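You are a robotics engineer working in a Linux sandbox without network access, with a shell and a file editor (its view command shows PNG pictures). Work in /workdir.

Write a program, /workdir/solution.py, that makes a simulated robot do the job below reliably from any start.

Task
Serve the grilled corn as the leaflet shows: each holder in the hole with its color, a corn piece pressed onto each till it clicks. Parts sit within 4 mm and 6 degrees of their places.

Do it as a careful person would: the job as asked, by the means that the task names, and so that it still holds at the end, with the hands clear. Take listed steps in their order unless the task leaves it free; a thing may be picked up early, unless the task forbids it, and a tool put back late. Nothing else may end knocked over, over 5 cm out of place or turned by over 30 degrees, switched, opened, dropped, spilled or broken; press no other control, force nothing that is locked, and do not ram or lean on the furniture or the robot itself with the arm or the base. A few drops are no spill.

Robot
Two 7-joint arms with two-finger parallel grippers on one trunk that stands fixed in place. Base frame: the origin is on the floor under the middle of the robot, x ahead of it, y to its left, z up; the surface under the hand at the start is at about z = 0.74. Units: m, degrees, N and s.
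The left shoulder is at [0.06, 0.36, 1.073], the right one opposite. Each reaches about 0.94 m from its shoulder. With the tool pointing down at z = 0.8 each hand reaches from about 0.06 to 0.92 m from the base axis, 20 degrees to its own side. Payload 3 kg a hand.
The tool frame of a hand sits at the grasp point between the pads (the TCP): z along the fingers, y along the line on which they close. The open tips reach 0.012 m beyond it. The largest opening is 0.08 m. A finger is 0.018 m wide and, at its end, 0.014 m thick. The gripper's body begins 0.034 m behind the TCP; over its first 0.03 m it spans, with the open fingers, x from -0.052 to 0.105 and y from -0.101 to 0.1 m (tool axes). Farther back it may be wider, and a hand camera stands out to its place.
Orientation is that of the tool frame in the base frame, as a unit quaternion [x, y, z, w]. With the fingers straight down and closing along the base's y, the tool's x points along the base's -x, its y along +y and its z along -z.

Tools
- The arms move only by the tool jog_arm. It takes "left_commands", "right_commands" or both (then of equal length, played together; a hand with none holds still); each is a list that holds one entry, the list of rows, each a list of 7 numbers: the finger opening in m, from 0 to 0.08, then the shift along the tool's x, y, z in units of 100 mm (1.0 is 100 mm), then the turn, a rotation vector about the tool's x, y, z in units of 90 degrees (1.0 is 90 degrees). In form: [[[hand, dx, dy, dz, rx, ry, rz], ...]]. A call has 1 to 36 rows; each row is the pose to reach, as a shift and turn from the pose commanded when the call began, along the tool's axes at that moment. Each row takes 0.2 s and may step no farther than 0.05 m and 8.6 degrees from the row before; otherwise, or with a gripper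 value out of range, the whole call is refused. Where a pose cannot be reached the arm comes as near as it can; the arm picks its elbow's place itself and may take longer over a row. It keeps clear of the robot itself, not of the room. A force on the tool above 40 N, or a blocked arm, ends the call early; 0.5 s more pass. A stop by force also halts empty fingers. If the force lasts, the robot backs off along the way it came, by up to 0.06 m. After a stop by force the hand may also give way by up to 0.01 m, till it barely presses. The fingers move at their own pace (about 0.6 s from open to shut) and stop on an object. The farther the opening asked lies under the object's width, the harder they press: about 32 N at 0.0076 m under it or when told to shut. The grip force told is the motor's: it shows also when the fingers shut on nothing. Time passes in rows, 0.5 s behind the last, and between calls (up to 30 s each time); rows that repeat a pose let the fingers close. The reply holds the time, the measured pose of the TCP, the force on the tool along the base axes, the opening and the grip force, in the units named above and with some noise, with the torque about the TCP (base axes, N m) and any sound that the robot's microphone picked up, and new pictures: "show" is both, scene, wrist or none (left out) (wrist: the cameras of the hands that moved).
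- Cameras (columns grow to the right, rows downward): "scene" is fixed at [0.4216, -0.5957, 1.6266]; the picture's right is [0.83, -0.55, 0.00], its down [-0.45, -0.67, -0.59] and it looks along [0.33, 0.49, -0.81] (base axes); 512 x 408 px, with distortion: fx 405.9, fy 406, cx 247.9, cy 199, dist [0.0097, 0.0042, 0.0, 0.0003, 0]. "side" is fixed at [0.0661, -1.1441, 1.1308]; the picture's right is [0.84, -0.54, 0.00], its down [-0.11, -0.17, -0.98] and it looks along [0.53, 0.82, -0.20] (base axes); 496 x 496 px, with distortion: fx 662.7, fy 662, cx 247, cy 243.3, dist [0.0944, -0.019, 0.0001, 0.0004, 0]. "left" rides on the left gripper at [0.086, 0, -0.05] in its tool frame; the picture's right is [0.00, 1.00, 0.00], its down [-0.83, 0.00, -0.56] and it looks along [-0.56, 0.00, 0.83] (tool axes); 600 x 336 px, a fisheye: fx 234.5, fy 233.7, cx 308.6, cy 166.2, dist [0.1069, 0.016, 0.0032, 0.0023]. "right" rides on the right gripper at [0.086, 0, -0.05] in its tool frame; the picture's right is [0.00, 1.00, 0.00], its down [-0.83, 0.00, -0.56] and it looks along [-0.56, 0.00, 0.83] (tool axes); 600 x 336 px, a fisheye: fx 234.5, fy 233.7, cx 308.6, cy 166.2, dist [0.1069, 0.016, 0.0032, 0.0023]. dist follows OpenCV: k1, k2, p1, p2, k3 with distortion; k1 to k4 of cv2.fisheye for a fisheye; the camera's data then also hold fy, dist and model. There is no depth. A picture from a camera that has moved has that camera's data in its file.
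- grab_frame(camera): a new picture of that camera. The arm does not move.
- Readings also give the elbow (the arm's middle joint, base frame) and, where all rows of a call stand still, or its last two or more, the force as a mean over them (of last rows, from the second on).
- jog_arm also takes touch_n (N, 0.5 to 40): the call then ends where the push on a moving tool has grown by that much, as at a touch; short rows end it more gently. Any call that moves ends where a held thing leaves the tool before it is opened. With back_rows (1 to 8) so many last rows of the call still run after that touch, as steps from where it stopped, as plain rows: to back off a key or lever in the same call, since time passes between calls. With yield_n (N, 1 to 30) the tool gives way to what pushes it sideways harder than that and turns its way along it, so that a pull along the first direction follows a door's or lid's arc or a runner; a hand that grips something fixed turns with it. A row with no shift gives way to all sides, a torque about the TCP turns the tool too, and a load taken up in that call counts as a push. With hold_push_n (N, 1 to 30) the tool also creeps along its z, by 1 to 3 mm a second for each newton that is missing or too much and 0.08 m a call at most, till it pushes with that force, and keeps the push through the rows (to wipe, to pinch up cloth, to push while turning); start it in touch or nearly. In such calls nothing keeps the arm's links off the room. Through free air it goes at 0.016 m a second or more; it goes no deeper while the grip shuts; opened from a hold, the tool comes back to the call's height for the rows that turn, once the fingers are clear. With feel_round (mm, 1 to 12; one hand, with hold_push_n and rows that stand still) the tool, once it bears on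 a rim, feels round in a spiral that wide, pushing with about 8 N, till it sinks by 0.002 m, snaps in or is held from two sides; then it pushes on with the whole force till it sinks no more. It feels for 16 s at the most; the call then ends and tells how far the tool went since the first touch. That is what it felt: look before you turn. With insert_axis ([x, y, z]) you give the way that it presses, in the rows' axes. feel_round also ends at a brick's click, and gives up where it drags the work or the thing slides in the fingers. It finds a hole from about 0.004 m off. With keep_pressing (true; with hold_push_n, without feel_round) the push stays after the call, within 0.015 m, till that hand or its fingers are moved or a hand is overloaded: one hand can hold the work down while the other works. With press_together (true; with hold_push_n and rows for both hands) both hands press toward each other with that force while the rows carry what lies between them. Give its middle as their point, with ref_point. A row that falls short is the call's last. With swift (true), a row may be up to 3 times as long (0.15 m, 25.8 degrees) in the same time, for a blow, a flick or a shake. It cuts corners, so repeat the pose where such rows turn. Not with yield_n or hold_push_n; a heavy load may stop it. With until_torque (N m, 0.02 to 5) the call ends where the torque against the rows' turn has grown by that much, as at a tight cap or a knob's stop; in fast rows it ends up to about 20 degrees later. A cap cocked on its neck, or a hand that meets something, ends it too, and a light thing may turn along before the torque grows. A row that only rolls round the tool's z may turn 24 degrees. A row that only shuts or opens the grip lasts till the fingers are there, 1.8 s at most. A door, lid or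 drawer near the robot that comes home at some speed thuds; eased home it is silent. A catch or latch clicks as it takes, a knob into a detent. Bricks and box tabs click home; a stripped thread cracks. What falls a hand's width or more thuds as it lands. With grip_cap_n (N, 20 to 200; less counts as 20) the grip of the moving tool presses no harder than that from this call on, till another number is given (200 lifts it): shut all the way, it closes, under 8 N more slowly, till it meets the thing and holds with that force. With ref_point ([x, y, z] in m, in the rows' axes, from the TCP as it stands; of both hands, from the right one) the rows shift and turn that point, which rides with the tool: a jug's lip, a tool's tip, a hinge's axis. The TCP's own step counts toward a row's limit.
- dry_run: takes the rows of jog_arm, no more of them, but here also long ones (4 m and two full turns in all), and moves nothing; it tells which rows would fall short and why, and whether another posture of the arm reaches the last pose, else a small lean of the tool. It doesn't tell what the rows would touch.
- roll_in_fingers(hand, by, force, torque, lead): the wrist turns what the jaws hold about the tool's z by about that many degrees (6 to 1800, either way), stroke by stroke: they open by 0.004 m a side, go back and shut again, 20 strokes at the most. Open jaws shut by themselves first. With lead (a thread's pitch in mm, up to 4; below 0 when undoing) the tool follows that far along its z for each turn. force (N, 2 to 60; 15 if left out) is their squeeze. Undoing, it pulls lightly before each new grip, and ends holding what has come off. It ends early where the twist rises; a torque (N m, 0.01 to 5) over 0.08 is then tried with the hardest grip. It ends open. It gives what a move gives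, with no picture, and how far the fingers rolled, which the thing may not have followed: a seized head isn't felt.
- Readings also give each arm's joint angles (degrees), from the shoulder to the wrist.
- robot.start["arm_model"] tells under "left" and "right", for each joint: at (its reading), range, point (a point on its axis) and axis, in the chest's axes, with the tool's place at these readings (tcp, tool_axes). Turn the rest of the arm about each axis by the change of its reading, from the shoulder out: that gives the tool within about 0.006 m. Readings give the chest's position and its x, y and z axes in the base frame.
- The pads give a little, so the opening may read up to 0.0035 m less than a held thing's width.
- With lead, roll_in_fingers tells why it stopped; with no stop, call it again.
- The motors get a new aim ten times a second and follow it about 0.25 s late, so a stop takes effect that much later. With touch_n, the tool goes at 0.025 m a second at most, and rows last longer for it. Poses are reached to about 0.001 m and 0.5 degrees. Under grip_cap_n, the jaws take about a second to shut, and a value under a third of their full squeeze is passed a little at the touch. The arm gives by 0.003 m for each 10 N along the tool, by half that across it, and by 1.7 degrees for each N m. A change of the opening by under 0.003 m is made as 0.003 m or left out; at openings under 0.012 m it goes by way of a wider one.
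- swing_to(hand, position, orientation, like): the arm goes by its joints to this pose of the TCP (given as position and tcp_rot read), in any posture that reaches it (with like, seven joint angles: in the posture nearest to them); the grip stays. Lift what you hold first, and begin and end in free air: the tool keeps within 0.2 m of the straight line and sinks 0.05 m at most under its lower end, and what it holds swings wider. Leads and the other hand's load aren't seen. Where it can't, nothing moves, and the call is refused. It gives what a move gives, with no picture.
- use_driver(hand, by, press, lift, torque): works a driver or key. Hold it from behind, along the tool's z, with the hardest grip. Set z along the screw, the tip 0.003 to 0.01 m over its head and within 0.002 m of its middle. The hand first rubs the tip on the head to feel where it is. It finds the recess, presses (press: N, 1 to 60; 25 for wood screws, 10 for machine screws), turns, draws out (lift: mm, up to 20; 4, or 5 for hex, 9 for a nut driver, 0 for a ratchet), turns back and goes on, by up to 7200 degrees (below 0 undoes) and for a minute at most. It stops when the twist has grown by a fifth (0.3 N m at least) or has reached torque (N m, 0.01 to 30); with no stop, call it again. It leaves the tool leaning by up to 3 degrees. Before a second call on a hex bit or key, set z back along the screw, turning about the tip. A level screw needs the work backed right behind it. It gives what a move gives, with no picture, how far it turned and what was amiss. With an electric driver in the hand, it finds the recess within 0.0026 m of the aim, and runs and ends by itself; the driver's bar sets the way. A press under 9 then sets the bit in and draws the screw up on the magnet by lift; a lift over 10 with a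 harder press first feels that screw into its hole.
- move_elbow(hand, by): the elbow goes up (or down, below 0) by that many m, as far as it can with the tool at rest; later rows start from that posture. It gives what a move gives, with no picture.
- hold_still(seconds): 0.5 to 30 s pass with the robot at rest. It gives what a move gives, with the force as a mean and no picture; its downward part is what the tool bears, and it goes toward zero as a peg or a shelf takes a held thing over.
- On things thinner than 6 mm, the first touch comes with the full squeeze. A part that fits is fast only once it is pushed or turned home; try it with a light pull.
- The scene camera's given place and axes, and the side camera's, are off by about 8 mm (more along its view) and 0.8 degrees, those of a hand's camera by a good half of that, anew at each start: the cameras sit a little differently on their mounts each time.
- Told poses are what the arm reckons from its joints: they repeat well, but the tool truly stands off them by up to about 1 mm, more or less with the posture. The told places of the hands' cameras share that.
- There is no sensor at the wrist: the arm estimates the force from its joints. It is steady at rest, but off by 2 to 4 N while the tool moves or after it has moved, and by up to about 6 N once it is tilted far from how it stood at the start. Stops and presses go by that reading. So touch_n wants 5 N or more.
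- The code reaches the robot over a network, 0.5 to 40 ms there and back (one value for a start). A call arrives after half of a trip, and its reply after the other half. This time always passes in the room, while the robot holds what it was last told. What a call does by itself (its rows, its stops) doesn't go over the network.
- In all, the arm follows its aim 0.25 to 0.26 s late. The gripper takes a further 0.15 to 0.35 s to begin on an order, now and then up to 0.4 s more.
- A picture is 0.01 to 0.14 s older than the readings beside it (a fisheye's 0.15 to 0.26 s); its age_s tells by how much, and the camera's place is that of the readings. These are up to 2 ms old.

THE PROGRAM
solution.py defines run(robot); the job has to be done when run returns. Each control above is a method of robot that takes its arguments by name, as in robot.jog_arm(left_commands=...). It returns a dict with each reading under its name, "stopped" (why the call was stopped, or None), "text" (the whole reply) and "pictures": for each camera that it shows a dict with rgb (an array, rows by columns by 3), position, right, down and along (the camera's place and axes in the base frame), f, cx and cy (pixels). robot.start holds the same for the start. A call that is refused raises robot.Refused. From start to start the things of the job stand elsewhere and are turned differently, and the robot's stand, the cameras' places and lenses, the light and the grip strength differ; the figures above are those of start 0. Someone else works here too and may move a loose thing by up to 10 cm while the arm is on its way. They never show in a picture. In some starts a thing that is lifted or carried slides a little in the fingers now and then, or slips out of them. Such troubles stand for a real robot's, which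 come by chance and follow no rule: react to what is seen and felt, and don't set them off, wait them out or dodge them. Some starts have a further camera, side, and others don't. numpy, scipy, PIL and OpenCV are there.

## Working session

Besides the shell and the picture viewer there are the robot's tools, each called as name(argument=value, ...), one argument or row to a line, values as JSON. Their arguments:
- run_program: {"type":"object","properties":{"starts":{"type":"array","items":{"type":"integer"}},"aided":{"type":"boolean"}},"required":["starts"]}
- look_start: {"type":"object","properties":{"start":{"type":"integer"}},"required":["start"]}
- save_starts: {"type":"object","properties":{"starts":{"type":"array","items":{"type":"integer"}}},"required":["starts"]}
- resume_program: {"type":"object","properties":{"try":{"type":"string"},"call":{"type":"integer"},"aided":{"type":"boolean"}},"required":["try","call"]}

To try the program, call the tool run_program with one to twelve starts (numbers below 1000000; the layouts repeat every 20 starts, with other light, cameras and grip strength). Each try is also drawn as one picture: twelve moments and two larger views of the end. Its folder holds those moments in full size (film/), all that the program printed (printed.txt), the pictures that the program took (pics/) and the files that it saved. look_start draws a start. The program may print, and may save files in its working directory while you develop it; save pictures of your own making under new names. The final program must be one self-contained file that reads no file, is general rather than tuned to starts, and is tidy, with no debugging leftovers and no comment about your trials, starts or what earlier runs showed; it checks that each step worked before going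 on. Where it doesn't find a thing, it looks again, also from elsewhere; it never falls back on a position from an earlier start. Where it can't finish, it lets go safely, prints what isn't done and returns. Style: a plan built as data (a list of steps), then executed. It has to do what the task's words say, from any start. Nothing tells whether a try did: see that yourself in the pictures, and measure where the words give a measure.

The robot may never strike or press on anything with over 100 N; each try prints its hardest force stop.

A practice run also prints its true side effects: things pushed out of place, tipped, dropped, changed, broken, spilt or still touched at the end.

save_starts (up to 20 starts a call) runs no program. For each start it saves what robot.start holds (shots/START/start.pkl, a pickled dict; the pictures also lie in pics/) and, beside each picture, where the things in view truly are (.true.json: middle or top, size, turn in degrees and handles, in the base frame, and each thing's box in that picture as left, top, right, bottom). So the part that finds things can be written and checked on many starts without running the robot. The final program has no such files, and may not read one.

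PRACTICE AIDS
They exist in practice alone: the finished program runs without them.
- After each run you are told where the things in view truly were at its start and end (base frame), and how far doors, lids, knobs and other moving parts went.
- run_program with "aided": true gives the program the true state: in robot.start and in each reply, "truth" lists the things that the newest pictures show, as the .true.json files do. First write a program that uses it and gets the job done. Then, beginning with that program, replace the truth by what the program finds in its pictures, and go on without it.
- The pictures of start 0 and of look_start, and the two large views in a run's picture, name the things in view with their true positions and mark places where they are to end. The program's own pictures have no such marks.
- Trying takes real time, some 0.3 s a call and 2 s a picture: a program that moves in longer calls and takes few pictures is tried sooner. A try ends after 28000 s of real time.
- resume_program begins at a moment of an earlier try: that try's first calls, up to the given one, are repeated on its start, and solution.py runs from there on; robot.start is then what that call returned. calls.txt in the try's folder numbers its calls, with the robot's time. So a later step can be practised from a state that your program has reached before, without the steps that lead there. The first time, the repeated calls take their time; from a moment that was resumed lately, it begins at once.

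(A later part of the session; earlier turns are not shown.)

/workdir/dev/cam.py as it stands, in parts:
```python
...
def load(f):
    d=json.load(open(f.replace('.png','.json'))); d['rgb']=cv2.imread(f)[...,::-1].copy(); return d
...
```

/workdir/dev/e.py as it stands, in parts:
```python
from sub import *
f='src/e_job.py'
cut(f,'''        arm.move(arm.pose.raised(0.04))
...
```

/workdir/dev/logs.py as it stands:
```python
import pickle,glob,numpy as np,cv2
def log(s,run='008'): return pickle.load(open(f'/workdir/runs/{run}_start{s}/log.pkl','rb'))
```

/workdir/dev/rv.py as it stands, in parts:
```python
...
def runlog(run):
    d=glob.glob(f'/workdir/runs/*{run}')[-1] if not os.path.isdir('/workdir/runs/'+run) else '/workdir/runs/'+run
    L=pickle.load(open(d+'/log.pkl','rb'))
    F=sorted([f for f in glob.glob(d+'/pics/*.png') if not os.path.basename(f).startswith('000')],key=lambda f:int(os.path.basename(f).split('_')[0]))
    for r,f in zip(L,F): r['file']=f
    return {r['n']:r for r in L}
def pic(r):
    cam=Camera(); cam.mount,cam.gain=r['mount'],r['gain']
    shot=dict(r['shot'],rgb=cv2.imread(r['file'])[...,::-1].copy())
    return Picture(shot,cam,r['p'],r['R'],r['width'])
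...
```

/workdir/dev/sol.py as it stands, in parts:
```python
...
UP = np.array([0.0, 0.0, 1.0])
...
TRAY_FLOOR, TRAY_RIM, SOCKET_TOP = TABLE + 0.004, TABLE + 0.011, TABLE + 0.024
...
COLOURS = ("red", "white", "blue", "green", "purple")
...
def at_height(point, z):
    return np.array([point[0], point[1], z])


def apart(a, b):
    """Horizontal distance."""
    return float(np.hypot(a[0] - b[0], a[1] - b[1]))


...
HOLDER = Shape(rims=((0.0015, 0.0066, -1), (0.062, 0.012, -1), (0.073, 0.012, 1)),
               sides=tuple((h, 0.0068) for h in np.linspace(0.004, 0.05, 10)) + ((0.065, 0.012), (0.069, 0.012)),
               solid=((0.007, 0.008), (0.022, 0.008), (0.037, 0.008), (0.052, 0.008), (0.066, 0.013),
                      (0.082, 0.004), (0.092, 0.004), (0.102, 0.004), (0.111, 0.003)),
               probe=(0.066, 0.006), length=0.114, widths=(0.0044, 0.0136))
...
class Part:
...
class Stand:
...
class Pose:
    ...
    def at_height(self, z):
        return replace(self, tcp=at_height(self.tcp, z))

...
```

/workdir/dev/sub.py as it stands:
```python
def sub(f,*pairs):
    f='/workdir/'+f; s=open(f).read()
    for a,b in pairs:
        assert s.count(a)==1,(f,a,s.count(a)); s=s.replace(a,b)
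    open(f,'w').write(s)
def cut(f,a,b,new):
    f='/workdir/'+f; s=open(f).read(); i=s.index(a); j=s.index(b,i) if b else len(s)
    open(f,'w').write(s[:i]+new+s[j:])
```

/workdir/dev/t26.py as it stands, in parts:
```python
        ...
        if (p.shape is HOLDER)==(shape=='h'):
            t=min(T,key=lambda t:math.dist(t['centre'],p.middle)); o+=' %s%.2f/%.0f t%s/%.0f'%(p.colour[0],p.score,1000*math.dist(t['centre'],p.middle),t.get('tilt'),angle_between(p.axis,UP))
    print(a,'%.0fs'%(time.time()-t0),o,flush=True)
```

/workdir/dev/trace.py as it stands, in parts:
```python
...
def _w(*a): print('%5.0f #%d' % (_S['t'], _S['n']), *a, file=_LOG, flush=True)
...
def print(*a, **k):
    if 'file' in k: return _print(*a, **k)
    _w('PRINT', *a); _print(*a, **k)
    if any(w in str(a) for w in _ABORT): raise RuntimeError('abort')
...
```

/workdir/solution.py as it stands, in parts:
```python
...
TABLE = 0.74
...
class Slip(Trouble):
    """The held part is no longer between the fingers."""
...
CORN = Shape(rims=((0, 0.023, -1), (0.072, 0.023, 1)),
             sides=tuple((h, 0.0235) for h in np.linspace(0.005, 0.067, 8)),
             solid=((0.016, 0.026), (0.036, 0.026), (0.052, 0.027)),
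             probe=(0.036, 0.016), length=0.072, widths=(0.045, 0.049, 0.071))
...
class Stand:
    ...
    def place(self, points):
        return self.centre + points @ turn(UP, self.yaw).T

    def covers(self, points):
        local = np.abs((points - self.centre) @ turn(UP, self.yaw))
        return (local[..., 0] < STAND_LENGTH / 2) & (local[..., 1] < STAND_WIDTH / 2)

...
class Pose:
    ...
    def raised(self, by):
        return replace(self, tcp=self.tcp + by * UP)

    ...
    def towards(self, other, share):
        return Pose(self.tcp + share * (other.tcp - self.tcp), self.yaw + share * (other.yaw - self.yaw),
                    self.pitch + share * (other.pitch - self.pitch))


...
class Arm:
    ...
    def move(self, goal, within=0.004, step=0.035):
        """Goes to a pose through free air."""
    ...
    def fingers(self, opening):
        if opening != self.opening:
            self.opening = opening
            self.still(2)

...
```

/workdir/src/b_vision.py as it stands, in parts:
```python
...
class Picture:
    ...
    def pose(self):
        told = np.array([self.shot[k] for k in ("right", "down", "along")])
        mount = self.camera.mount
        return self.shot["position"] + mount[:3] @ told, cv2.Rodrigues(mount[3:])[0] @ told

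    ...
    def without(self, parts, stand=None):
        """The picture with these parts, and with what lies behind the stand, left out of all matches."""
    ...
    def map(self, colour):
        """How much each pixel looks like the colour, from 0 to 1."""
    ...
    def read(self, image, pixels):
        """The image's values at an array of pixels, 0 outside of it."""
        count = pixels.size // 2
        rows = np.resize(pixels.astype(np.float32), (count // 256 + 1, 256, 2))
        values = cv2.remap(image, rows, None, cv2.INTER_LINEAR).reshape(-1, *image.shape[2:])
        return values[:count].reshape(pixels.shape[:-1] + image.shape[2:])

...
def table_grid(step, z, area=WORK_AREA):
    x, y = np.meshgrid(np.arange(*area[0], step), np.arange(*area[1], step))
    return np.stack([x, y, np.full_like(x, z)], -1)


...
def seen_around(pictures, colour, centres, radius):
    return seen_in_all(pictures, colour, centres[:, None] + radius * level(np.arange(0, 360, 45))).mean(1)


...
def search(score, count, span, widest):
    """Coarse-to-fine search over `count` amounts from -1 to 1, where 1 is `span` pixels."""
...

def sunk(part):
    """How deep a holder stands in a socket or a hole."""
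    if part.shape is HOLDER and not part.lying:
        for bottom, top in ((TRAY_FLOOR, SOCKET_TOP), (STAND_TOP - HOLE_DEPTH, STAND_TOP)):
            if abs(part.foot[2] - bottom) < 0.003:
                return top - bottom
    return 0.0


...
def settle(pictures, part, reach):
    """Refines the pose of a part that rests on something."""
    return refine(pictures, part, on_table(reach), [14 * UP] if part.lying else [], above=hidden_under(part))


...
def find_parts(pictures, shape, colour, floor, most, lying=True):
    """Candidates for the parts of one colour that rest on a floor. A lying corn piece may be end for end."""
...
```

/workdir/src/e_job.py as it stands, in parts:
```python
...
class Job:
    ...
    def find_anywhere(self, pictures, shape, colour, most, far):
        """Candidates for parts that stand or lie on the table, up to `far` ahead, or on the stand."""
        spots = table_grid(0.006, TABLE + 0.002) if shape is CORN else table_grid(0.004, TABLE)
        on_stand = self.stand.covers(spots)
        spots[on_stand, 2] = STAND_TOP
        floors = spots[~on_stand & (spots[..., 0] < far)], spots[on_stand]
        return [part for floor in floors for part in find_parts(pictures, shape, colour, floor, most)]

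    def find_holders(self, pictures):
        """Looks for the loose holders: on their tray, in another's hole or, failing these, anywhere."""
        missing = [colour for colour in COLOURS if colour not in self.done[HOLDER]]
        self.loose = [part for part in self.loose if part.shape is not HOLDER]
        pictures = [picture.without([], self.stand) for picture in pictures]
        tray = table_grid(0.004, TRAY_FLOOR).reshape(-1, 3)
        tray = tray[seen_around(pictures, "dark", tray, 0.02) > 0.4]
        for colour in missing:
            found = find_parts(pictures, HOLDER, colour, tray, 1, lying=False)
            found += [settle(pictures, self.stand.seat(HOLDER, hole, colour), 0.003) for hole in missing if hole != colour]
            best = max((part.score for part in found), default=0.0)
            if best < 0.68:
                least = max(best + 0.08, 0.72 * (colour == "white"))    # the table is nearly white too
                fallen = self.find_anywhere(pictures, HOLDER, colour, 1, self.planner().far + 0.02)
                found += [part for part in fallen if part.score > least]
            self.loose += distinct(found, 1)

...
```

```bash
cd /workdir; for s in 107 111 103 104; do echo == $s; grep -B5 -A3 -E "PRINT" runs/028_start$s/trace.txt | sed 's/NOM.*//' | cut -c1-150 | head -32; done
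```

```text
== 107
  165 #86   insert [-0.1 -0.4  1.1] [-1.8, 0.6, 1.2] ()
  168 #89   seated white@[661.  -61.1 811.8] sc 0.79 err [ 1.  -0.1 -0.2] tilt 0/0 shift [1.3 1.3 0. ] 0.44
  168 #89 TRANSFER right blue lean 0 pick yaw 45 pitch 0 -> blue [ 611.1 -123.4  811.8] 
  183 #96   sight blue@[603.6 186.2 797. ] sc 0.78 err [ 1.6  0.2 -4. ] tilt 0/0 shift [2.5 2.6 0. ]
  188 #99   there blue@[604.6 186.9 797. ] sc 0.84 err [ 2.6  0.9 -4. ] tilt 0/0 [1.  0.7 0. ]
  189 #100 PRINT fetch: the fingers closed to 0.0218 m on the blue part
  200 #106   seated blue@[ 611.5 -123.7  811.8] sc 0.23 err [   9.5 -309.7   10.8] tilt 0/0 shift [-0.1 -0.6  0. ] 0.00
  228 #122 again [606.5 -98.7 786.8] 191.7 
            corn@[ 575.2 -396.3  765.5] L72 sc 0.83 err [ 0.2 -0.3 -2.5] tilt 90/90 
--
  621 #351   held corn@[ 493.5 -148.4  950.1] sc 0.88 err [ 1.5 -0.4  0.1] tilt 0/0 dfoot [ 0.2  0.  -0. ] dlean 0.1 
  621 #351   seated purple@[ 493.7 -147.5  811.8] sc 0.72 err [ 0.7 -0.5 -0.2] tilt 0/0 shift [-0.3 -0.1  0. ] 0.95
  629 #355   touch [ 0.4 -0.   1.5] [-0.2, 0.5, 1.0] ()
  631 #356   press [2.5 1.  0. ] [-2.4, 1.2, 20.8] (1,)
  636 #360   seated corn@[ 493.4 -147.8  864.8] sc 0.84 err [-0.6 -0.8 -0.2] tilt 0/0 shift [-0.6 -0.3  0. ] 0.00
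  640 #362 PRINT The corn is served.
  640 #362 cpu 93
== 111
  479 #282   setdown [0.5 0.3 1. ] [1.4, -2.4, 1.8] (True,)
  482 #284 TRANSFER left corn lean 0 pick yaw -50 pitch 0 -> red [528.  -18.  865.6] 
  490 #289   sight corn@[ 514.2 -179.   776. ] sc 0.93 err [ 0.2 -0.   0. ] tilt 0/0 shift [4.2 1.  0. ]
  497 #294   there corn@[ 513.2 -178.2  776. ] sc 0.83 err [-0.8  0.8  0. ] tilt 0/0 [-0.9  0.9  0. ]
  500 #296    !! the part slipped out of the fingers [ 514.  -178.8  831.5]
  500 #296 PRINT fetch: the part slipped out of the fingers
  547 #320 again [650.9  -9.  787.6] 15.8 
            corn@[ 512.7 -175.7  778. ] sc 0.86 err [-0.3 -0.7  2. ] tilt 0/0
  547 #320 TRANSFER left corn lean 0 pick yaw -50 pitch 0 -> red [528.6 -17.7 865.6] 
--
  578 #337   held corn@[527.9 -17.3 951.8] sc 0.84 err [-1.1  0.7  2.8] tilt 0/1 dfoot [ 0.1  0.  -0.3] dlean 0.4 
  578 #337   seated red@[527.2 -18.5 812.6] sc 0.71 err [ 0.2 -0.5  0.6] tilt 0/0 shift [-1.4 -0.7  0. ] 0.95
  586 #341   touch [0.5 0.3 3.3] [0.3, 1.4, 0.7] ()
  589 #342   press [ 1.1 -0.7  2.1] [-4.0, 5.0, 20.3] (1,)
  594 #346   seated corn@[527.  -18.3 865.6] sc 0.80 err [-1.   0.7  0.6] tilt 0/0 shift [-1.6 -0.6  0. ] 0.00
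  599 #348 PRINT The corn is served.
  599 #348 cpu 69
== 103
  519 #308   held corn@[572.  -78.8 949.7] sc 0.91 err [ 0.  -0.8 -0.3] tilt 0/0 dfoot [-0.1  0.  -0.1] dlean 0.4 
  519 #308   seated red@[572.6 -80.5 812.3] sc 0.72 err [-0.4  0.5  0.3] tilt 0/0 shift [ 0.8 -0.3  0. ] 0.95
  527 #313   touch [-0.3 -0.4  1.3] [1.5, -2.4, 0.5] ()
  530 #314   press [ 1.6  0.8 -0.1] [-2.1, -4.5, 19.7] (1,)
  534 #318   seated corn@[572.4 -80.5 865.3] sc 0.91 err [-0.6 -0.5  0.3] tilt 0/0 shift [ 0.6 -0.3  0. ] 0.00
  539 #320 PRINT The corn is served.
  539 #320 cpu 61
== 104
  551 #321   seated corn@[ 628.5 -242.7  865.7] sc 0.90 err [-0.5  0.3  0.7] tilt 0/0 shift [-0.5 -0.1  0. ] 0.00
  556 #324   sight corn@[ 520.5 -506.3  765.5] L55 sc 0.97 err [-1.5 -1.3  1.5] tilt 90/90 shift [-0.3 -1.9  0. ]
  556 #324   ends 1 0.31
  556 #324 TRANSFER right corn lean -90 pick yaw 55 pitch 0 -> None [ 540.  -390.   763.5] lying
  576 #327   sight corn@[ 517.  -488.8  765.5] L70 sc -0.67 err [ 19.  -57.8   1.5] tilt 90/90 shift [-3.5 17.5  0. ]
  576 #327 PRINT fetch: the corn part is no longer where it was
  614 #347 again [ 680.5 -203.   787.7] 15.1 
            corn@[ 498.4 -429.   765.5] L125 sc 0.88 err [0.4 2.  1.5] tilt 90/90
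  628 #351   sight corn@[ 497.  -429.6  765.5] L125 sc 1.00 err [-1.   1.4  1.5] tilt 90/90 shift [-1.3 -0.6  0. ]
--
  724 #402   held corn@[ 559.  -210.7  950.8] sc 0.85 err [-1.   0.3 -0.2] tilt 0/0 dfoot [ 0. -0.  0.] dlean 0.1 
  724 #402   seated red@[ 558.2 -210.2  812.7] sc 0.72 err [-0.8 -0.2  0.7] tilt 0/0 shift [ 0. -0.  0.] 0.90
  733 #407   touch [0.4 0.  0.9] [0.7, -2.1, -0.9] ()
  736 #408   press [ 2.2  0.1 -0.9] [-1.2, -2.5, 20.3] (1,)
  740 #412   seated corn@[ 557.3 -210.6  865.7] sc 0.77 err [-1.7 -0.6  0.7] tilt 0/0 shift [-0.8 -0.4  0. ] 0.00
  744 #414 PRINT The corn is served.
  744 #414 cpu 110
```

```bash
cd /workdir; sed -n 1,16p runs/028_start107/trace.txt | cut -c1-120; python3 - <<'E'
import glob,json,os
for run in ('025_start103','025_start111'):
    F=sorted(glob.glob(f'runs/{run}/pics/*.json'),key=lambda f:int(os.path.basename(f).split('_')[0]))
    o=[]
    for f in F:
        n=int(os.path.basename(f).split('_')[0])
        if n>170:
            j=json.load(open(f)); j=j.get('camera',j); p=j['position']; o.append('%s:%.2f,%.2f,%.2f'%(os.path.basename(f)[:5],*p))
    print(run,' '.join(o))
E
```

```text
   34 #21 cal left misfit 0.40 [ 0.3 -1.9 -4.7] [606.4 -98.1 787.1] 190.9 ('red', 'white', 'blue', 'green', 'purple') 1.
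   68 #39 cal right misfit 0.25 [-0.2 -0.8  8.2] [606.  -98.9 786.8] 191.6 ('red', 'white', 'blue', 'green', 'purple') 1
   68 #39 stock [606.  -98.9 786.8] 191.6 
            red@[600.5 304.8 801. ] sc 0.89 err [ 2.5 -1.2  0. ] tilt 0/0 
            white@[723.4 187.8 801. ] sc 0.81 err [ 1.4 -2.2  0. ] tilt 0/0 
            blue@[601.1 183.6 797. ] sc 0.85 err [-0.9 -2.4 -4. ] tilt 0/0 
            green@[720.2 307.6 801. ] sc 0.65 err [ 2.2 -2.4  0. ] tilt 0/0 
            purple@[660.7 246.4 801. ] sc 0.80 err [ 0.7 -1.6  0. ] tilt 0/0 
            corn@[ 575.2 -396.3  765.5] L72 sc 0.83 err [ 0.2 -0.3 -2.5] tilt 90/90 
            corn@[ 606.3 -286.5  778. ] sc 0.82 err [ 0.3 -1.5 -2. ] tilt 0/0 
            corn@[ 669.2 -355.2  778. ] sc 0.74 err [ 0.2 -1.2 -2. ] tilt 0/0 
            corn@[ 732.1 -424.9  778. ] sc 0.66 err [ 1.1 -1.9 -2. ] tilt 0/0 
            corn@[ 738.6 -292.5  778. ] sc 0.64 err [ 1.6 -1.5 -2. ] tilt 0/0
   68 #39 TRANSFER left red lean -8 pick yaw -6 pitch -8 -> red [728.6 -99.2 811.8] 
  105 #45   sight red@[598.9 305.8 801. ] sc 0.84 err [ 0.9 -0.2  0. ] tilt 0/0 shift [-1.6  1.1  0. ]
  109 #48   there red@[599.2 305.4 801. ] sc 0.46 err [ 1.2 -0.6  0. ] tilt 0/0 [ 0.2 -0.5  0. ]
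025_start103 174_l:0.54,0.18,0.98 185_l:0.54,0.19,0.97 192_r:0.53,-0.22,0.93 196_r:0.53,-0.22,0.85 199_r:0.53,-0.22,0.89 203_r:0.56,0.10,1.02 213_r:0.56,0.09,1.01 219_r:0.66,-0.25,0.93 222_r:0.66,-0.25,0.84 225_r:0.66,-0.25,0.88 230_r:0.63,0.01,1.02 241_r:0.63,0.01,1.01 245_r:0.59,-0.30,0.93 248_r:0.59,-0.30,0.84 252_r:0.59,-0.30,0.88 256_r:0.53,-0.01,1.02 266_r:0.53,-0.01,1.01 270_r:0.65,-0.36,0.93 273_r:0.66,-0.36,0.85 276_r:0.66,-0.36,0.89 283_r:0.61,-0.11,1.02 293_r:0.61,-0.11,1.01 297_r:0.62,-0.29,0.92 305_l:0.31,-0.20,0.86 309_r:0.50,0.08,1.07 312_r:0.55,-0.08,1.07 314_r:0.59,-0.44,1.07 317_r:0.58,-0.14,1.09 319_r:0.43,-0.22,1.10 323_l:0.59,0.44,1.07 325_l:0.58,0.14,1.10 327_l:0.43,0.22,1.10 332_r:0.32,-0.22,0.92 339_l:0.40,-0.18,0.90 342_l:0.40,-0.18,0.82 346_l:0.40,-0.18,0.86 351_l:0.48,-0.06,0.86 367_r:0.48,-0.30,0.85 370_r:0.48,-0.27,0.78 373_r:0.48,-0.27,0.82 377_r:0.49,-0.33,0.94 387_r:0.39,-0.34,0.93 390_r:0.39,-0.33,0.84 393_r:0.39,-0.33,0.88 397_r:0.50,-0.12,1.02 408_r:0.50,-0.12,1.01
025_start111 172_l:0.56,0.34,0.92 178_l:0.46,0.04,0.98 189_l:0.46,0.04,0.97 196_r:0.69,-0.32,0.92 198_r:0.70,-0.31,0.92 203_r:0.71,-0.31,0.83 206_r:0.71,-0.31,0.87 209_r:0.68,0.00,1.00 220_r:0.68,0.00,1.00 225_r:0.58,-0.28,0.93 230_r:0.57,-0.28,0.85 233_r:0.57,-0.28,0.89 238_r:0.64,-0.06,1.02 247_r:0.64,-0.06,1.01 252_r:0.64,-0.34,0.93 255_r:0.64,-0.34,0.85 261_l:0.57,0.10,1.07 265_l:0.53,-0.06,1.07 267_l:0.59,0.44,1.07 270_l:0.58,0.14,1.09 272_l:0.43,0.22,1.10 277_r:0.59,-0.44,1.07 279_r:0.58,-0.14,1.10 281_r:0.43,-0.22,1.10 283_r:0.70,-0.39,0.91 287_r:0.72,-0.37,0.82 290_r:0.72,-0.37,0.86 294_r:0.55,-0.01,0.99 305_r:0.55,-0.01,0.99 309_r:0.70,-0.40,0.93 311_r:0.71,-0.40,0.93 316_r:0.71,-0.40,0.84 320_r:0.71,-0.40,0.88 324_r:0.53,-0.09,1.02 333_r:0.53,-0.09,1.01 337_r:0.46,-0.22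,0.92 345_l:0.47,-0.24,0.86 350_l:0.47,-0.27,0.78 353_l:0.47,-0.27,0.82 360_r:0.53,0.05,1.07 362_r:0.57,-0.12,1.07 365_r:0.51,-0.44,1.12 367_r:0.67,-0.22,1.07 369_r:0.40,-0.02,1.11 373_l:0.51,0.44,1.12 375_l:0.67,0.22,1.07 377_l:0.40,0.02,1.11 383_r:0.45,-0.22,0.92 393_l:0.46,-0.24,0.86 396_l:0.46,-0.27,0.78 399_l:0.46,-0.27,0.82 404_l:0.50,-0.19,0.94 416_l:0.46,-0.11,0.93 419_l:0.46,-0.11,0.84 422_l:0.46,-0.11,0.88 426_l:0.46,0.04,1.02 435_l:0.46,0.03,1.01
```

```bash
cd /workdir; python3 - <<'E'
import cv2,numpy as np
fs=['103/pics/297_right','103/pics/305_left','111/pics/252_right','111/pics/255_right']
ims=[cv2.imread(f'runs/025_start{f}.png') for f in fs]
for i,f in zip(ims,fs): cv2.putText(i,f,(5,20),0,.6,(255,255,255),2)
cv2.imwrite('view/a.png',np.vstack([np.hstack(ims[:2]),np.hstack(ims[2:])]))
E
grep -B3 -A3 " ends " runs/028_start103/trace.txt | cut -c1-140; grep there runs/028_start111/trace.txt | cut -c1-140
```

```text
  424 #254   press [ 1.4  0.8 -3.3] [-2.1, -3.0, 21.0] (1,)
  429 #258   seated corn@[634.5 -32.5 865.3] sc 0.87 err [-0.5 -0.5  0.3] tilt 0/0 shift [0.6 0.3 0. ] 0.00
  434 #261   sight corn@[ 457.6 -242.9  762.9] L163 sc 1.00 err [-1.4  1.1 -1.1] tilt 90/88 shift [-0.6 -0.2  0. ]
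  434 #261   ends 1 0.55
  434 #261 TRANSFER left corn lean 65 pick yaw -17 pitch -23 -> None [ 510. -180.  776.] 
  455 #269   sight corn@[ 460.4 -242.2  762.9] L163 sc 0.91 err [ 1.4  1.8 -1.1] tilt 90/88 shift [2.8 0.6 0. ]
  462 #274   there corn@[ 457.8 -241.8  762.9] L163 sc 0.64 err [-1.2  2.2 -1.1] tilt 90/88 [-2.6  0.4  0. ]
  108 #47   there purple@[702.6 273.5 801. ] sc 0.70 err [-0.4 -0.5  0. ] tilt 0/0 [ 0.7 -0.4  0. ]
  143 #71   there green@[764.9 331.1 801. ] sc 0.85 err [-0.1 -0.9  0. ] tilt 0/0 [0.4 0.1 0. ]
  175 #94   there blue@[639.7 216.7 801. ] sc 0.68 err [-0.3 -0.3  0. ] tilt 0/0 [0.1 0.1 0. ]
  207 #117   there white@[759.3 211.3 801. ] sc 0.86 err [-0.7 -0.7  0. ] tilt 0/0 [-0.   0.3  0. ]
  241 #140   there red@[645.5 336.6 801. ] sc 0.58 err [-0.5 -0.4  0. ] tilt 0/0 [ 0.6 -0.2  0. ]
  282 #165   there corn@[ 794.2 -273.7  778. ] sc 1.00 err [ 1.2  0.3 -2. ] tilt 0/0 [-1.7 -0.1  0. ]
  319 #188   there corn@[ 663.1 -270.5  778. ] sc 0.97 err [ 2.1 -0.5 -2. ] tilt 0/0 [ 2.7 -0.1  0. ]
  356 #211   there corn@[ 726.6 -338.8  778. ] sc 0.99 err [ 1.6 -0.8 -2. ] tilt 0/0 [ 2.2 -0.8  0. ]
  396 #236   there corn@[ 789.9 -405.7  778. ] sc 1.00 err [-0.1 -0.7 -2. ] tilt 0/0 [-1.5  1.   0. ]
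  458 #268   there corn@[ 489.2 -383.1  765.5] L100 sc 0.61 err [0.2 3.9 1.5] tilt 90/90 [0.5 1.7 0. ]
  497 #294   there corn@[ 513.2 -178.2  776. ] sc 0.83 err [-0.8  0.8  0. ] tilt 0/0 [-0.9  0.9  0. ]
  568 #330   there corn@[ 513.  -174.4  778. ] sc 0.78 err [0.  0.6 2. ] tilt 0/0 [0.7 0.4 0. ]
```

View /workdir/view/a.png

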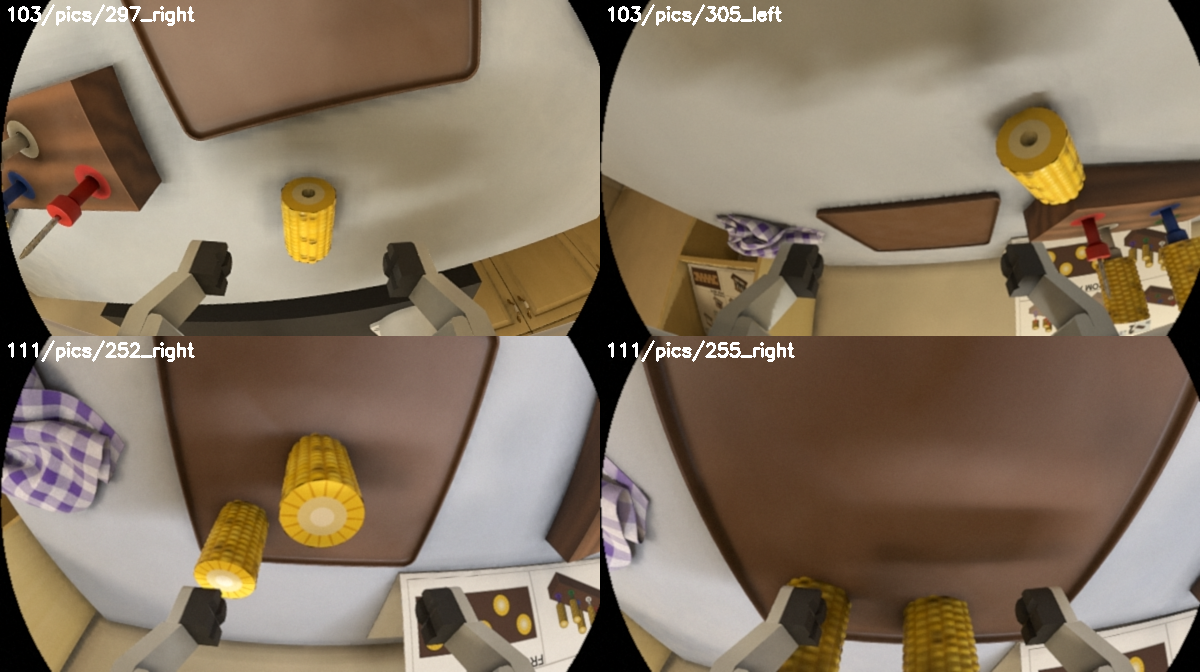

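```bash
cd /workdir/dev; cat > t38.py <<'E'
from rv import *
import re
for run in sys.argv[1:]:
    L=runlog(run); ks=sorted(L)
    tr=open(glob.glob(f'/workdir/runs/{run}')[0]+'/trace.txt').read()
    m=re.search(r'#(\d+) stock \[(.*?)\] (\S+)',tr); st=Stand(np.array(list(map(float,m[2].split())))/1e3,float(m[3]))
    P=[pic(L[k]).without([],st) for k in ks[:3]+ks[8:11]]
    tray=table_grid(0.004,TRAY_FLOOR).reshape(-1,3); dk=seen_around(P,'dark',tray,0.02); tr_=tray[dk>0.4]
    o=[]
    for col in COLOURS:
        t=[t for k in ks[:12] for t in L[k]['truth'] if col+' corn' in t['name']][0]; T=Part(HOLDER,col,at_height(t['centre'],TRAY_FLOOR),UP)
        f=max(find_parts(P,HOLDER,col,tr_,1,lying=False),key=lambda p:p.score,default=None)
        a=settle(P,T,0.008); b=settle(P,replace(T,foot=T.foot-0.004*UP),0.008)
        o.append('%s dark %.2f found %s true %.2f low %.2f'%(col[0],seen_around(P,'dark',T.foot[None],0.02)[0],f and '%.2f/%.0f'%(f.score,apart(f.foot,T.foot)*1e3),a.score,b.score))
    print(run,' | '.join(o))
E
python3 t38.py 028_start107 028_start104 028_start111 028_start103
```

```text
028_start107 r dark 0.84 found 0.89/3 true 0.89 low 0.84 | w dark 0.73 found 0.81/3 true 0.81 low 0.76 | b dark 0.81 found 0.61/2 true 0.62 low 0.85 | g dark 0.73 found 0.65/3 true 0.65 low 0.64 | p dark 0.64 found 0.80/2 true 0.80 low 0.78
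028_start104 r dark 0.74 found 0.67/1 true 0.67 low 0.72 | w dark 0.73 found 0.79/1 true 0.79 low 0.71 | b dark 0.75 found 0.94/1 true 0.94 low 0.90 | g dark 0.58 found 0.79/1 true 0.80 low 0.63 | p dark 0.57 found 0.85/0 true 0.85 low 0.80
028_start111 r dark 0.76 found 0.83/1 true 0.83 low 0.78 | w dark 0.76 found 0.84/3 true 0.84 low 0.78 | b dark 0.74 found 0.91/1 true 0.91 low 0.89 | g dark 0.76 found 0.84/3 true 0.84 low 0.79 | p dark 0.69 found 0.89/2 true 0.89 low 0.86
028_start103 r dark 0.80 found 0.86/1 true 0.86 low 0.88 | w dark 0.79 found 0.85/1 true 0.85 low 0.82 | b dark 0.81 found 0.94/1 true 0.94 low 0.90 | g dark 0.63 found 0.78/0 true 0.78 low 0.74 | p dark 0.68 found 0.89/1 true 0.89 low 0.85
```

```bash
cd /workdir; cat > /tmp/e5.py <<'E'
import sys; sys.path.insert(0,'/workdir/dev')
from sub import *
sub('src/b_vision.py',('''def sunk(part):''','''def on_black_tray(pictures, spots):
    return seen_around(pictures, "dark", spots, 0.02) > 0.4


def sunk(part):'''))
sub('src/e_job.py',
('''        spots = table_grid(0.006, TABLE + 0.002) if shape is CORN else table_grid(0.004, TABLE)
        on_stand = self.stand.covers(spots)
''','''        spots = (table_grid(0.006, TABLE + 0.002) if shape is CORN else table_grid(0.004, TABLE)).reshape(-1, 3)
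        if shape is HOLDER:
            spots[on_black_tray(pictures, spots), 2] = TRAY_FLOOR
        on_stand = self.stand.covers(spots)
'''),
('''spots[~on_stand & (spots[..., 0] < far)]''','''spots[~on_stand & (spots[:, 0] < far)]'''),
('''tray = tray[seen_around(pictures, "dark", tray, 0.02) > 0.4]''','''tray = tray[on_black_tray(pictures, tray)]'''))
E
python3 /tmp/e5.py; cat > dev/holderdrop.py <<'E'

_deliver = Job.deliver; _D = dict(rng=np.random.default_rng(), n=0)
_D['at'] = {int(_D['rng'].integers(0, 2)), int(_D['rng'].integers(4, 6))}
def _dd(self):
    rng = _D['rng']; _D['n'] += 1
    if _D['n'] - 1 in _D['at']:
        load = self.load; arm = load.arm
        if rng.random() < 0.4:
            arm.move(arm.pose.raised(rng.uniform(0.0, 0.05)))
        else:
            arm.move(arm.pose.at_height(0.955))
            arm.move(arm.pose.towards(load.place.at_height(0.955), rng.uniform(0.0, 0.9)))
        _w('   !! DROP', load.part.colour, arm.tcp * 1000)
        arm.fingers(0.06)
        raise Slip('dropped')
    return _deliver(self)
_dd.__name__ = 'deliver'; Job.deliver = _dd
_fill = Job.fill
def _fl(self, shape, hole):
    if shape is HOLDER: _fill(self, shape, hole)
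_fl.__name__ = 'fill'; Job.fill = _fl
Job.report = lambda self: print(len(self.done[HOLDER]), 'holders in')
E
cat src/*.py dev/trace.py dev/holderdrop.py > solution.py; python3 -m py_compile solution.py
```

```text
(no output)
```

run_program(
  starts=[1,3,6,8,12,17],
  aided=true,
)

```text
start 1: the program ran to its end; ended at 811 s after 417 calls; force stops 0; side effects: none; picture: runs/029_start1/film.png
truly, at the start (base frame, m): corn stand middle [0.631, 0.002, 0.763], turned 169.0 degrees; red corn holder middle [0.621, 0.44, 0.801], turned -98.0 degrees; white corn holder middle [0.723, 0.304, 0.801], turned -98.0 degrees; blue corn holder middle [0.604, 0.321, 0.801], turned -98.0 degrees; green corn holder middle [0.74, 0.423, 0.801], turned -98.0 degrees; purple corn holder middle [0.672, 0.372, 0.801], turned -98.0 degrees; grilled corn piece middle [0.739, -0.197, 0.78], turned 87.0 degrees; grilled corn piece middle [0.731, -0.329, 0.78], turned 87.0 degrees; grilled corn piece middle [0.669, -0.259, 0.78], turned 87.0 degrees; grilled corn piece middle [0.607, -0.189, 0.78], turned 87.0 degrees; grilled corn piece middle [0.593, -0.34, 0.768], turned 145.0 degrees; brown prep tray middle [0.669, -0.259, 0.745], turned -93.0 degrees; black prep tray middle [0.672, 0.372, 0.752], turned -98.0 degrees; napkin middle [0.626, -0.534, 0.757], its own corners [[0.604, -0.535, 0.74], [0.559, -0.607, 0.741], [0.653, -0.536, 0.741], [0.661, -0.41, 0.743]], 23% lying open; corn leaflet middle [0.913, 0.08, 0.873], turned -90.0 degrees
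truly, at the end (base frame, m): corn stand middle [0.631, 0.002, 0.763], turned 169.0 degrees; red corn holder middle [0.711, 0.12, 0.752], turned -75.0 degrees; white corn holder middle [0.694, 0.016, 0.812], turned -122.0 degrees; blue corn holder middle [0.626, -0.022, 0.812], turned -128.0 degrees; green corn holder middle [0.576, 0.038, 0.812], turned -135.0 degrees; purple corn holder middle [0.508, 0.0, 0.812], turned -122.0 degrees; grilled corn piece middle [0.739, -0.197, 0.78], turned 87.0 degrees; grilled corn piece middle [0.731, -0.329, 0.78], turned 87.0 degrees; grilled corn piece middle [0.669, -0.259, 0.78], turned 87.0 degrees; grilled corn piece middle [0.607, -0.189, 0.78], turned 87.0 degrees; grilled corn piece middle [0.593, -0.34, 0.768], turned 145.0 degrees; napkin middle [0.626, -0.534, 0.757], its own corners [[0.604, -0.535, 0.74], [0.559, -0.607, 0.741], [0.653, -0.536, 0.741], [0.661, -0.41, 0.743]], 23% lying open; black prep tray middle [0.672, 0.372, 0.752], turned -98.0 degrees
deliver: dropped
fetch: no way was found to the red hole
fetch: no way was found to the red hole
fetch: no way was found to the red hole
fetch: no way was found to the red hole
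fetch: no way was found to the red hole
fetch: no way was found to the red hole
fetch: no way was found to the red hole
fetch: no way was found to the red hole
fetch: no way was found to the red hole
fetch: no way was found to the red hole
fetch: no way was found to the red hole
fetch: no way was found to the red hole
fetch: no way was found to the red hole
4 holders in

start 3: the program ran to its end; ended at 371 s after 235 calls; force stops 0; side effects: none; picture: runs/029_start3/film.png
truly, at the start (base frame, m): corn stand middle [0.623, 0.031, 0.763], turned 77.0 degrees; red corn holder middle [0.569, 0.4, 0.801], turned -76.0 degrees; white corn holder middle [0.714, 0.313, 0.801], turned -76.0 degrees; blue corn holder middle [0.598, 0.284, 0.801], turned -76.0 degrees; green corn holder middle [0.685, 0.43, 0.801], turned -76.0 degrees; purple corn holder middle [0.641, 0.357, 0.801], turned -76.0 degrees; grilled corn piece middle [0.745, -0.23, 0.78], turned 88.0 degrees; grilled corn piece middle [0.741, -0.362, 0.78], turned 88.0 degrees; grilled corn piece middle [0.677, -0.294, 0.78], turned 88.0 degrees; grilled corn piece middle [0.613, -0.225, 0.78], turned 88.0 degrees; grilled corn piece middle [0.459, -0.244, 0.764], turned 163.0 degrees; brown prep tray middle [0.677, -0.294, 0.745], turned -92.0 degrees; black prep tray middle [0.641, 0.357, 0.752], turned -76.0 degrees; napkin middle [0.626, -0.584, 0.757], its own corners [[0.604, -0.585, 0.74], [0.559, -0.657, 0.741], [0.653, -0.586, 0.741], [0.661, -0.46, 0.743]], 23% lying open
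truly, at the end (base frame, m): corn stand middle [0.623, 0.031, 0.763], turned 77.0 degrees; red corn holder middle [0.573, -0.081, 0.812], turned -86.0 degrees; white corn holder middle [0.635, -0.033, 0.812], turned -106.0 degrees; blue corn holder middle [0.599, 0.036, 0.812], turned -83.0 degrees; green corn holder middle [0.66, 0.084, 0.812], turned -106.0 degrees; purple corn holder middle [0.626, 0.154, 0.812], turned -96.0 degrees; grilled corn piece middle [0.745, -0.23, 0.78], turned 88.0 degrees; grilled corn piece middle [0.741, -0.362, 0.78], turned 88.0 degrees; grilled corn piece middle [0.677, -0.294, 0.78], turned 88.0 degrees; grilled corn piece middle [0.613, -0.225, 0.78], turned 88.0 degrees; grilled corn piece middle [0.459, -0.244, 0.764], turned 163.0 degrees; napkin middle [0.626, -0.584, 0.757], its own corners [[0.604, -0.585, 0.74], [0.559, -0.657, 0.741], [0.653, -0.586, 0.741], [0.661, -0.46, 0.743]], 23% lying open; black prep tray middle [0.641, 0.357, 0.752], turned -76.0 degrees
deliver: dropped
deliver: dropped
5 holders in

start 6: the program ran to its end; ended at 373 s after 226 calls; force stops 0; side effects: none; picture: runs/029_start6/film.png
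truly, at the start (base frame, m): corn stand middle [0.61, -0.005, 0.763], turned 83.0 degrees; red corn holder middle [0.579, 0.347, 0.801], turned -85.0 degrees; white corn holder middle [0.709, 0.239, 0.801], turned -85.0 degrees; blue corn holder middle [0.59, 0.228, 0.801], turned -85.0 degrees; green corn holder middle [0.698, 0.358, 0.801], turned -85.0 degrees; purple corn holder middle [0.644, 0.293, 0.801], turned -85.0 degrees; grilled corn piece middle [0.702, -0.248, 0.78], turned 98.0 degrees; grilled corn piece middle [0.721, -0.379, 0.78], turned 98.0 degrees; grilled corn piece middle [0.647, -0.323, 0.78], turned 98.0 degrees; grilled corn piece middle [0.572, -0.267, 0.78], turned 98.0 degrees; grilled corn piece middle [0.613, -0.4, 0.768], turned 54.0 degrees; brown prep tray middle [0.647, -0.323, 0.745], turned -82.0 degrees; black prep tray middle [0.644, 0.293, 0.752], turned -85.0 degrees
truly, at the end (base frame, m): corn stand middle [0.61, -0.005, 0.763], turned 83.0 degrees; red corn holder middle [0.57, -0.12, 0.812], turned -97.0 degrees; white corn holder middle [0.627, -0.068, 0.812], turned -113.0 degrees; blue corn holder middle [0.585, -0.002, 0.812], turned -92.0 degrees; green corn holder middle [0.643, 0.052, 0.812], turned -113.0 degrees; purple corn holder middle [0.601, 0.117, 0.812], turned -102.0 degrees; grilled corn piece middle [0.702, -0.248, 0.78], turned 98.0 degrees; grilled corn piece middle [0.721, -0.379, 0.78], turned 98.0 degrees; grilled corn piece middle [0.647, -0.323, 0.78], turned 98.0 degrees; grilled corn piece middle [0.572, -0.267, 0.78], turned 98.0 degrees; grilled corn piece middle [0.613, -0.4, 0.768], turned 54.0 degrees; napkin middle [0.626, -0.634, 0.757], its own corners [[0.604, -0.635, 0.74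], [0.559, -0.707, 0.741], [0.653, -0.636, 0.741], [0.661, -0.51, 0.743]], 23% lying open
deliver: dropped
deliver: dropped
5 holders in

start 8: the program ran to its end; ended at 397 s after 241 calls; force stops 0; side effects: none; picture: runs/029_start8/film.png
truly, at the start (base frame, m): corn stand middle [0.622, -0.022, 0.763], turned 106.0 degrees; red corn holder middle [0.607, 0.374, 0.801], turned -94.0 degrees; white corn holder middle [0.719, 0.246, 0.801], turned -94.0 degrees; blue corn holder middle [0.599, 0.255, 0.801], turned -94.0 degrees; green corn holder middle [0.727, 0.366, 0.801], turned -94.0 degrees; purple corn holder middle [0.663, 0.31, 0.801], turned -94.0 degrees; grilled corn piece middle [0.734, -0.274, 0.78], turned 90.0 degrees; grilled corn piece middle [0.734, -0.406, 0.78], turned 90.0 degrees; grilled corn piece middle [0.668, -0.34, 0.78], turned 90.0 degrees; grilled corn piece middle [0.602, -0.274, 0.78], turned 90.0 degrees; grilled corn piece middle [0.493, -0.335, 0.764], turned -100.0 degrees; black prep tray middle [0.663, 0.31, 0.752], turned -94.0 degrees; brown prep tray middle [0.668, -0.34, 0.745], turned -90.0 degrees; corn leaflet middle [0.908, -0.079, 0.873], turned -91.0 degrees
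truly, at the end (base frame, m): corn stand middle [0.622, -0.022, 0.763], turned 106.0 degrees; red corn holder middle [0.63, -0.144, 0.812], turned -137.0 degrees; white corn holder middle [0.662, -0.072, 0.812], turned -132.0 degrees; blue corn holder middle [0.598, -0.028, 0.812], turned -118.0 degrees; green corn holder middle [0.63, 0.043, 0.812], turned -153.0 degrees; purple corn holder middle [0.565, 0.087, 0.812], turned -118.0 degrees; grilled corn piece middle [0.734, -0.274, 0.78], turned 90.0 degrees; grilled corn piece middle [0.734, -0.406, 0.78], turned 90.0 degrees; grilled corn piece middle [0.668, -0.34, 0.78], turned 90.0 degrees; grilled corn piece middle [0.602, -0.274, 0.78], turned 90.0 degrees; grilled corn piece middle [0.493, -0.335, 0.764], turned -100.0 degrees; napkin middle [0.626, -0.634, 0.757], its own corners [[0.604, -0.635, 0.74], [0.558, -0.707, 0.741], [0.653, -0.636, 0.741], [0.661, -0.51, 0.743]], 23% lying open
deliver: dropped
deliver: dropped
5 holders in

start 12: the program ran to its end; ended at 546 s after 313 calls; force stops 0; side effects: none; picture: runs/029_start12/film.png
truly, at the start (base frame, m): corn stand middle [0.611, -0.024, 0.763], turned 161.0 degrees; red corn holder middle [0.621, 0.314, 0.801], turned -93.0 degrees; white corn holder middle [0.734, 0.187, 0.801], turned -93.0 degrees; blue corn holder middle [0.614, 0.194, 0.801], turned -93.0 degrees; green corn holder middle [0.741, 0.307, 0.801], turned -93.0 degrees; purple corn holder middle [0.678, 0.25, 0.801], turned -93.0 degrees; grilled corn piece middle [0.728, -0.319, 0.78], turned 89.0 degrees; grilled corn piece middle [0.725, -0.451, 0.78], turned 89.0 degrees; grilled corn piece middle [0.66, -0.383, 0.78], turned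 89.0 degrees; grilled corn piece middle [0.596, -0.315, 0.78], turned 89.0 degrees; grilled corn piece middle [0.476, -0.399, 0.764], turned -173.0 degrees; brown prep tray middle [0.66, -0.383, 0.745], turned -91.0 degrees; black prep tray middle [0.678, 0.25, 0.752], turned -93.0 degrees
truly, at the end (base frame, m): corn stand middle [0.611, -0.024, 0.763], turned 161.0 degrees; red corn holder middle [0.716, -0.087, 0.812], turned -122.0 degrees; white corn holder middle [0.676, -0.02, 0.812], turned -95.0 degrees; blue corn holder middle [0.603, -0.047, 0.812], turned -114.0 degrees; green corn holder middle [0.563, 0.02, 0.812], turned -123.0 degrees; purple corn holder middle [0.49, -0.008, 0.812], turned -123.0 degrees; grilled corn piece middle [0.728, -0.319, 0.78], turned 89.0 degrees; grilled corn piece middle [0.725, -0.451, 0.78], turned 89.0 degrees; grilled corn piece middle [0.66, -0.383, 0.78], turned 89.0 degrees; grilled corn piece middle [0.596, -0.315, 0.78], turned 89.0 degrees; grilled corn piece middle [0.476, -0.399, 0.764], turned -173.0 degrees
deliver: dropped
fetch: the white part is no longer where it was
fetch: the white part is no longer where it was
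fetch: the white part is not between the fingers
deliver: dropped
5 holders in

start 17: the program ran to its end; ended at 384 s after 233 calls; force stops 0; side effects: none; picture: runs/029_start17/film.png
truly, at the start (base frame, m): corn stand middle [0.696, -0.066, 0.763], turned 87.0 degrees; red corn holder middle [0.662, 0.334, 0.801], turned -85.0 degrees; white corn holder middle [0.792, 0.226, 0.801], turned -85.0 degrees; blue corn holder middle [0.673, 0.215, 0.801], turned -85.0 degrees; green corn holder middle [0.781, 0.345, 0.801], turned -85.0 degrees; purple corn holder middle [0.727, 0.28, 0.801], turned -85.0 degrees; grilled corn piece middle [0.787, -0.335, 0.78], turned 89.0 degrees; grilled corn piece middle [0.785, -0.467, 0.78], turned 89.0 degrees; grilled corn piece middle [0.72, -0.4, 0.78], turned 89.0 degrees; grilled corn piece middle [0.655, -0.333, 0.78], turned 89.0 degrees; grilled corn piece middle [0.557, -0.34, 0.764], turned 114.0 degrees; black prep tray middle [0.727, 0.28, 0.752], turned -85.0 degrees; brown prep tray middle [0.72, -0.4, 0.745], turned -91.0 degrees
truly, at the end (base frame, m): corn stand middle [0.696, -0.066, 0.763], turned 87.0 degrees; red corn holder middle [0.665, -0.185, 0.812], turned -111.0 degrees; white corn holder middle [0.719, -0.127, 0.812], turned -111.0 degrees; blue corn holder middle [0.671, -0.064, 0.812], turned -76.0 degrees; green corn holder middle [0.724, -0.007, 0.812], turned -112.0 degrees; purple corn holder middle [0.677, 0.055, 0.812], turned -104.0 degrees; grilled corn piece middle [0.787, -0.335, 0.78], turned 89.0 degrees; grilled corn piece middle [0.785, -0.467, 0.78], turned 89.0 degrees; grilled corn piece middle [0.72, -0.4, 0.78], turned 89.0 degrees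; grilled corn piece middle [0.655, -0.333, 0.78], turned 89.0 degrees; grilled corn piece middle [0.557, -0.34, 0.764], turned 114.0 degrees
deliver: dropped
deliver: dropped
5 holders in
```

```bash
cd /workdir; grep -E "DROP|again|(red|white)@.* L|TRANSFER" runs/029_start1/trace.txt | cut -c1-130 | head -12; echo; grep -E "DROP|PRINT|white@.* L|TRANSFER" runs/029_start12/trace.txt | cut -c1-140 | head -40; cat dev/st.py
```

```text
   64 #40 TRANSFER left red lean -8 pick yaw 8 pitch -8 -> red [744.5 -44.7 812.9] 
  101 #53    !! DROP red [691.4 169.8 956.4]
  140 #74 again [631.3   2.3 787.9] 169.2 
            red@[711.7 120.4 751.3] L-60 sc 0.86 err [ 0.7  0.4 -0.7] tilt 85/85 
  190 #96 again [631.3   2.2 787.9] 169.2 
            red@[711.7 120.5 751.3] L-60 sc 0.81 err [ 0.7  0.5 -0.7] tilt 85/85 
  238 #117 again [631.4   2.3 787.9] 169.2 
            red@[711.9 120.5 751.3] L-59 sc 0.84 err [ 0.9  0.5 -0.7] tilt 85/85 
  286 #140 again [631.5   2.1 787.9] 169.2 
            red@[711.9 120.2 751.3] L-59 sc 0.86 err [ 0.9  0.2 -0.7] tilt 85/85 
  334 #161 again [631.3   2.4 787.9] 169.2 
            red@[711.7 120.2 751.3] L-60 sc 0.79 err [ 0.7  0.2 -0.7] tilt 85/85 

   62 #40 TRANSFER left red lean -8 pick yaw -5 pitch -8 -> red [715.9 -88.  812.1] 
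  117 #65 TRANSFER left white lean 0 pick yaw -14 pitch 0 -> white [676.  -20.8 812.1] 
  132 #76    !! DROP white [714.8 120.9 955.1]
  134 #77 PRINT deliver: dropped
  170 #97 TRANSFER left white lean 0 pick yaw -20 pitch 0 -> white [676.  -20.7 812.1] 
  178 #100 PRINT fetch: the white part is no longer where it was
  222 #123 TRANSFER left white lean 0 pick yaw -20 pitch 0 -> white [676.  -21.2 812.1] 
  229 #126 PRINT fetch: the white part is no longer where it was
  270 #148 TRANSFER left white lean -8 pick yaw -20 pitch -8 -> white [676.  -20.9 812.1] 
  277 #151 TRANSFER left white lean -8 pick yaw -4 pitch -8 -> white [676.  -20.9 812.1] 
  279 #153 TRANSFER left white lean -8 pick yaw -19 pitch -8 -> white [676.  -20.9 812.1] 
  286 #159 PRINT fetch: the white part is not between the fingers
  325 #181 TRANSFER right white lean -8 pick yaw 36 pitch -8 -> white [675.9 -20.8 812.1] 
  383 #207 TRANSFER left blue lean 0 pick yaw -17 pitch 0 -> blue [602.7 -48.  812.1] 
  420 #232 TRANSFER left green lean 0 pick yaw -5 pitch 0 -> green [562.7  19.1 812.1] 
  452 #255 TRANSFER left purple lean 0 pick yaw -10 pitch 0 -> purple [489.5  -8.1 812.1] 
  466 #266    !! DROP purple [664.2 232.2 954.8]
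  468 #267 PRINT deliver: dropped
  508 #288 TRANSFER left purple lean 0 pick yaw -12 pitch 0 -> purple [490.1  -8.3 812.1] 
  546 #313 PRINT 5 holders in
from rv import *
import t11,re,ast
def state(run,n):
    """job as it stood at the last again/stock at or before call n"""
    s=int(run.split('start')[1]); job=t11.job_for(s%20); job.planner(); lines=open(f'../runs/{run}/trace.txt').read().split('\n')
    cols=ast.literal_eval(re.search(r"\('.*'\)",[l for l in lines if ' cal ' in l][-1]).group(0))
    blk=None; done={HOLDER:set(),CORN:set()}
    for i,l in enumerate(lines):
        m=re.match(r'\s*\d+ #(\d+) (again|stock) \[(.*)\] (\S+)',l)
        if m and int(m.group(1))<=n: blk=i; M=m
    job.stand=Stand(np.array(M.group(3).split(),float)/1000,float(M.group(4)),cols); job.loose=[]
    for l in lines[blk+1:]:
        m=re.match(r'\s+(\w+)@\[(.*?)\]( L(\S+)| INV)? sc (\S+).*?(tilt \S+/(\d+))?\s*$',l)
        if not m: break
        sh=CORN if m.group(1)=='corn' else HOLDER; c=np.array(m.group(2).split(),float)/1000; t=np.radians(float(m.group(7) or (90 if m.group(4) else 0)))
        ax=np.sin(t)*level(float(m.group(4)))+np.cos(t)*UP if m.group(4) else UP
        job.loose.append(Part(sh,m.group(1),c-ax*sh.length/2,ax,float(m.group(5)),True))
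    for l in lines[:blk]:
        m=re.match(r'\s*\d+ #\d+   seated (\w+)@\[(.*?)\] sc (\S+)',l)
        if m and float(m.group(3))>.6:
            c=np.array(m.group(2).split(),float)/1000; h=min(cols,key=lambda h:apart(job.stand.hole(h),c)); job.done[CORN if m.group(1)=='corn' else HOLDER].add(h)
    return job
def why(job,part):
    pl=job.planner(part)
    for arm in job.arms:
        for g in GRIPS[part.shape]:
            if part.lying and abs(g.lean)<25: continue
            az=arm.azimuth(part.middle); o=[]
            for turned in (-180,0,180) if part.lying else (0,):
                p=g.pose(part,az+turned)
                if not -43<p.pitch<68: continue
                way=[p,p.backed(LOOK_BACK[part.shape]),p.raised(.12)]; op=OPEN_TO_PICK[part.shape]
                c=p.tcp+box_corners(hand_boxes(op))@p.axes.T
                o.append('y%.0f p%.0f tip %.1f body %.0f gap %.0f/%.0f room %.0f reach %s'%(p.yaw-az,p.pitch,(c[:4,:,2].min()-TABLE)*1e3,(c[4:,:,2].min()-TABLE)*1e3,*[pl.gap(w,hand_boxes(op),pl.balls)*1e3 for w in way[:2]],pl.room(c)*1e3,[int(pl.in_reach(arm,w)) for w in way]))
            print(' ',arm.side[0],g.lean,' | '.join(o))
if __name__=='__main__':
    for a in sys.argv[1:]:
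        run,n,col,hole=a.split(':'); job=state(run,int(n)); print(a,job.done[HOLDER],job.done[CORN])
        for p in job.loose:
            if p.colour==col: print(p.middle,p.axis); why(job,p)
        print(t11.play(job,CORN if col=='corn' else HOLDER,hole))
```

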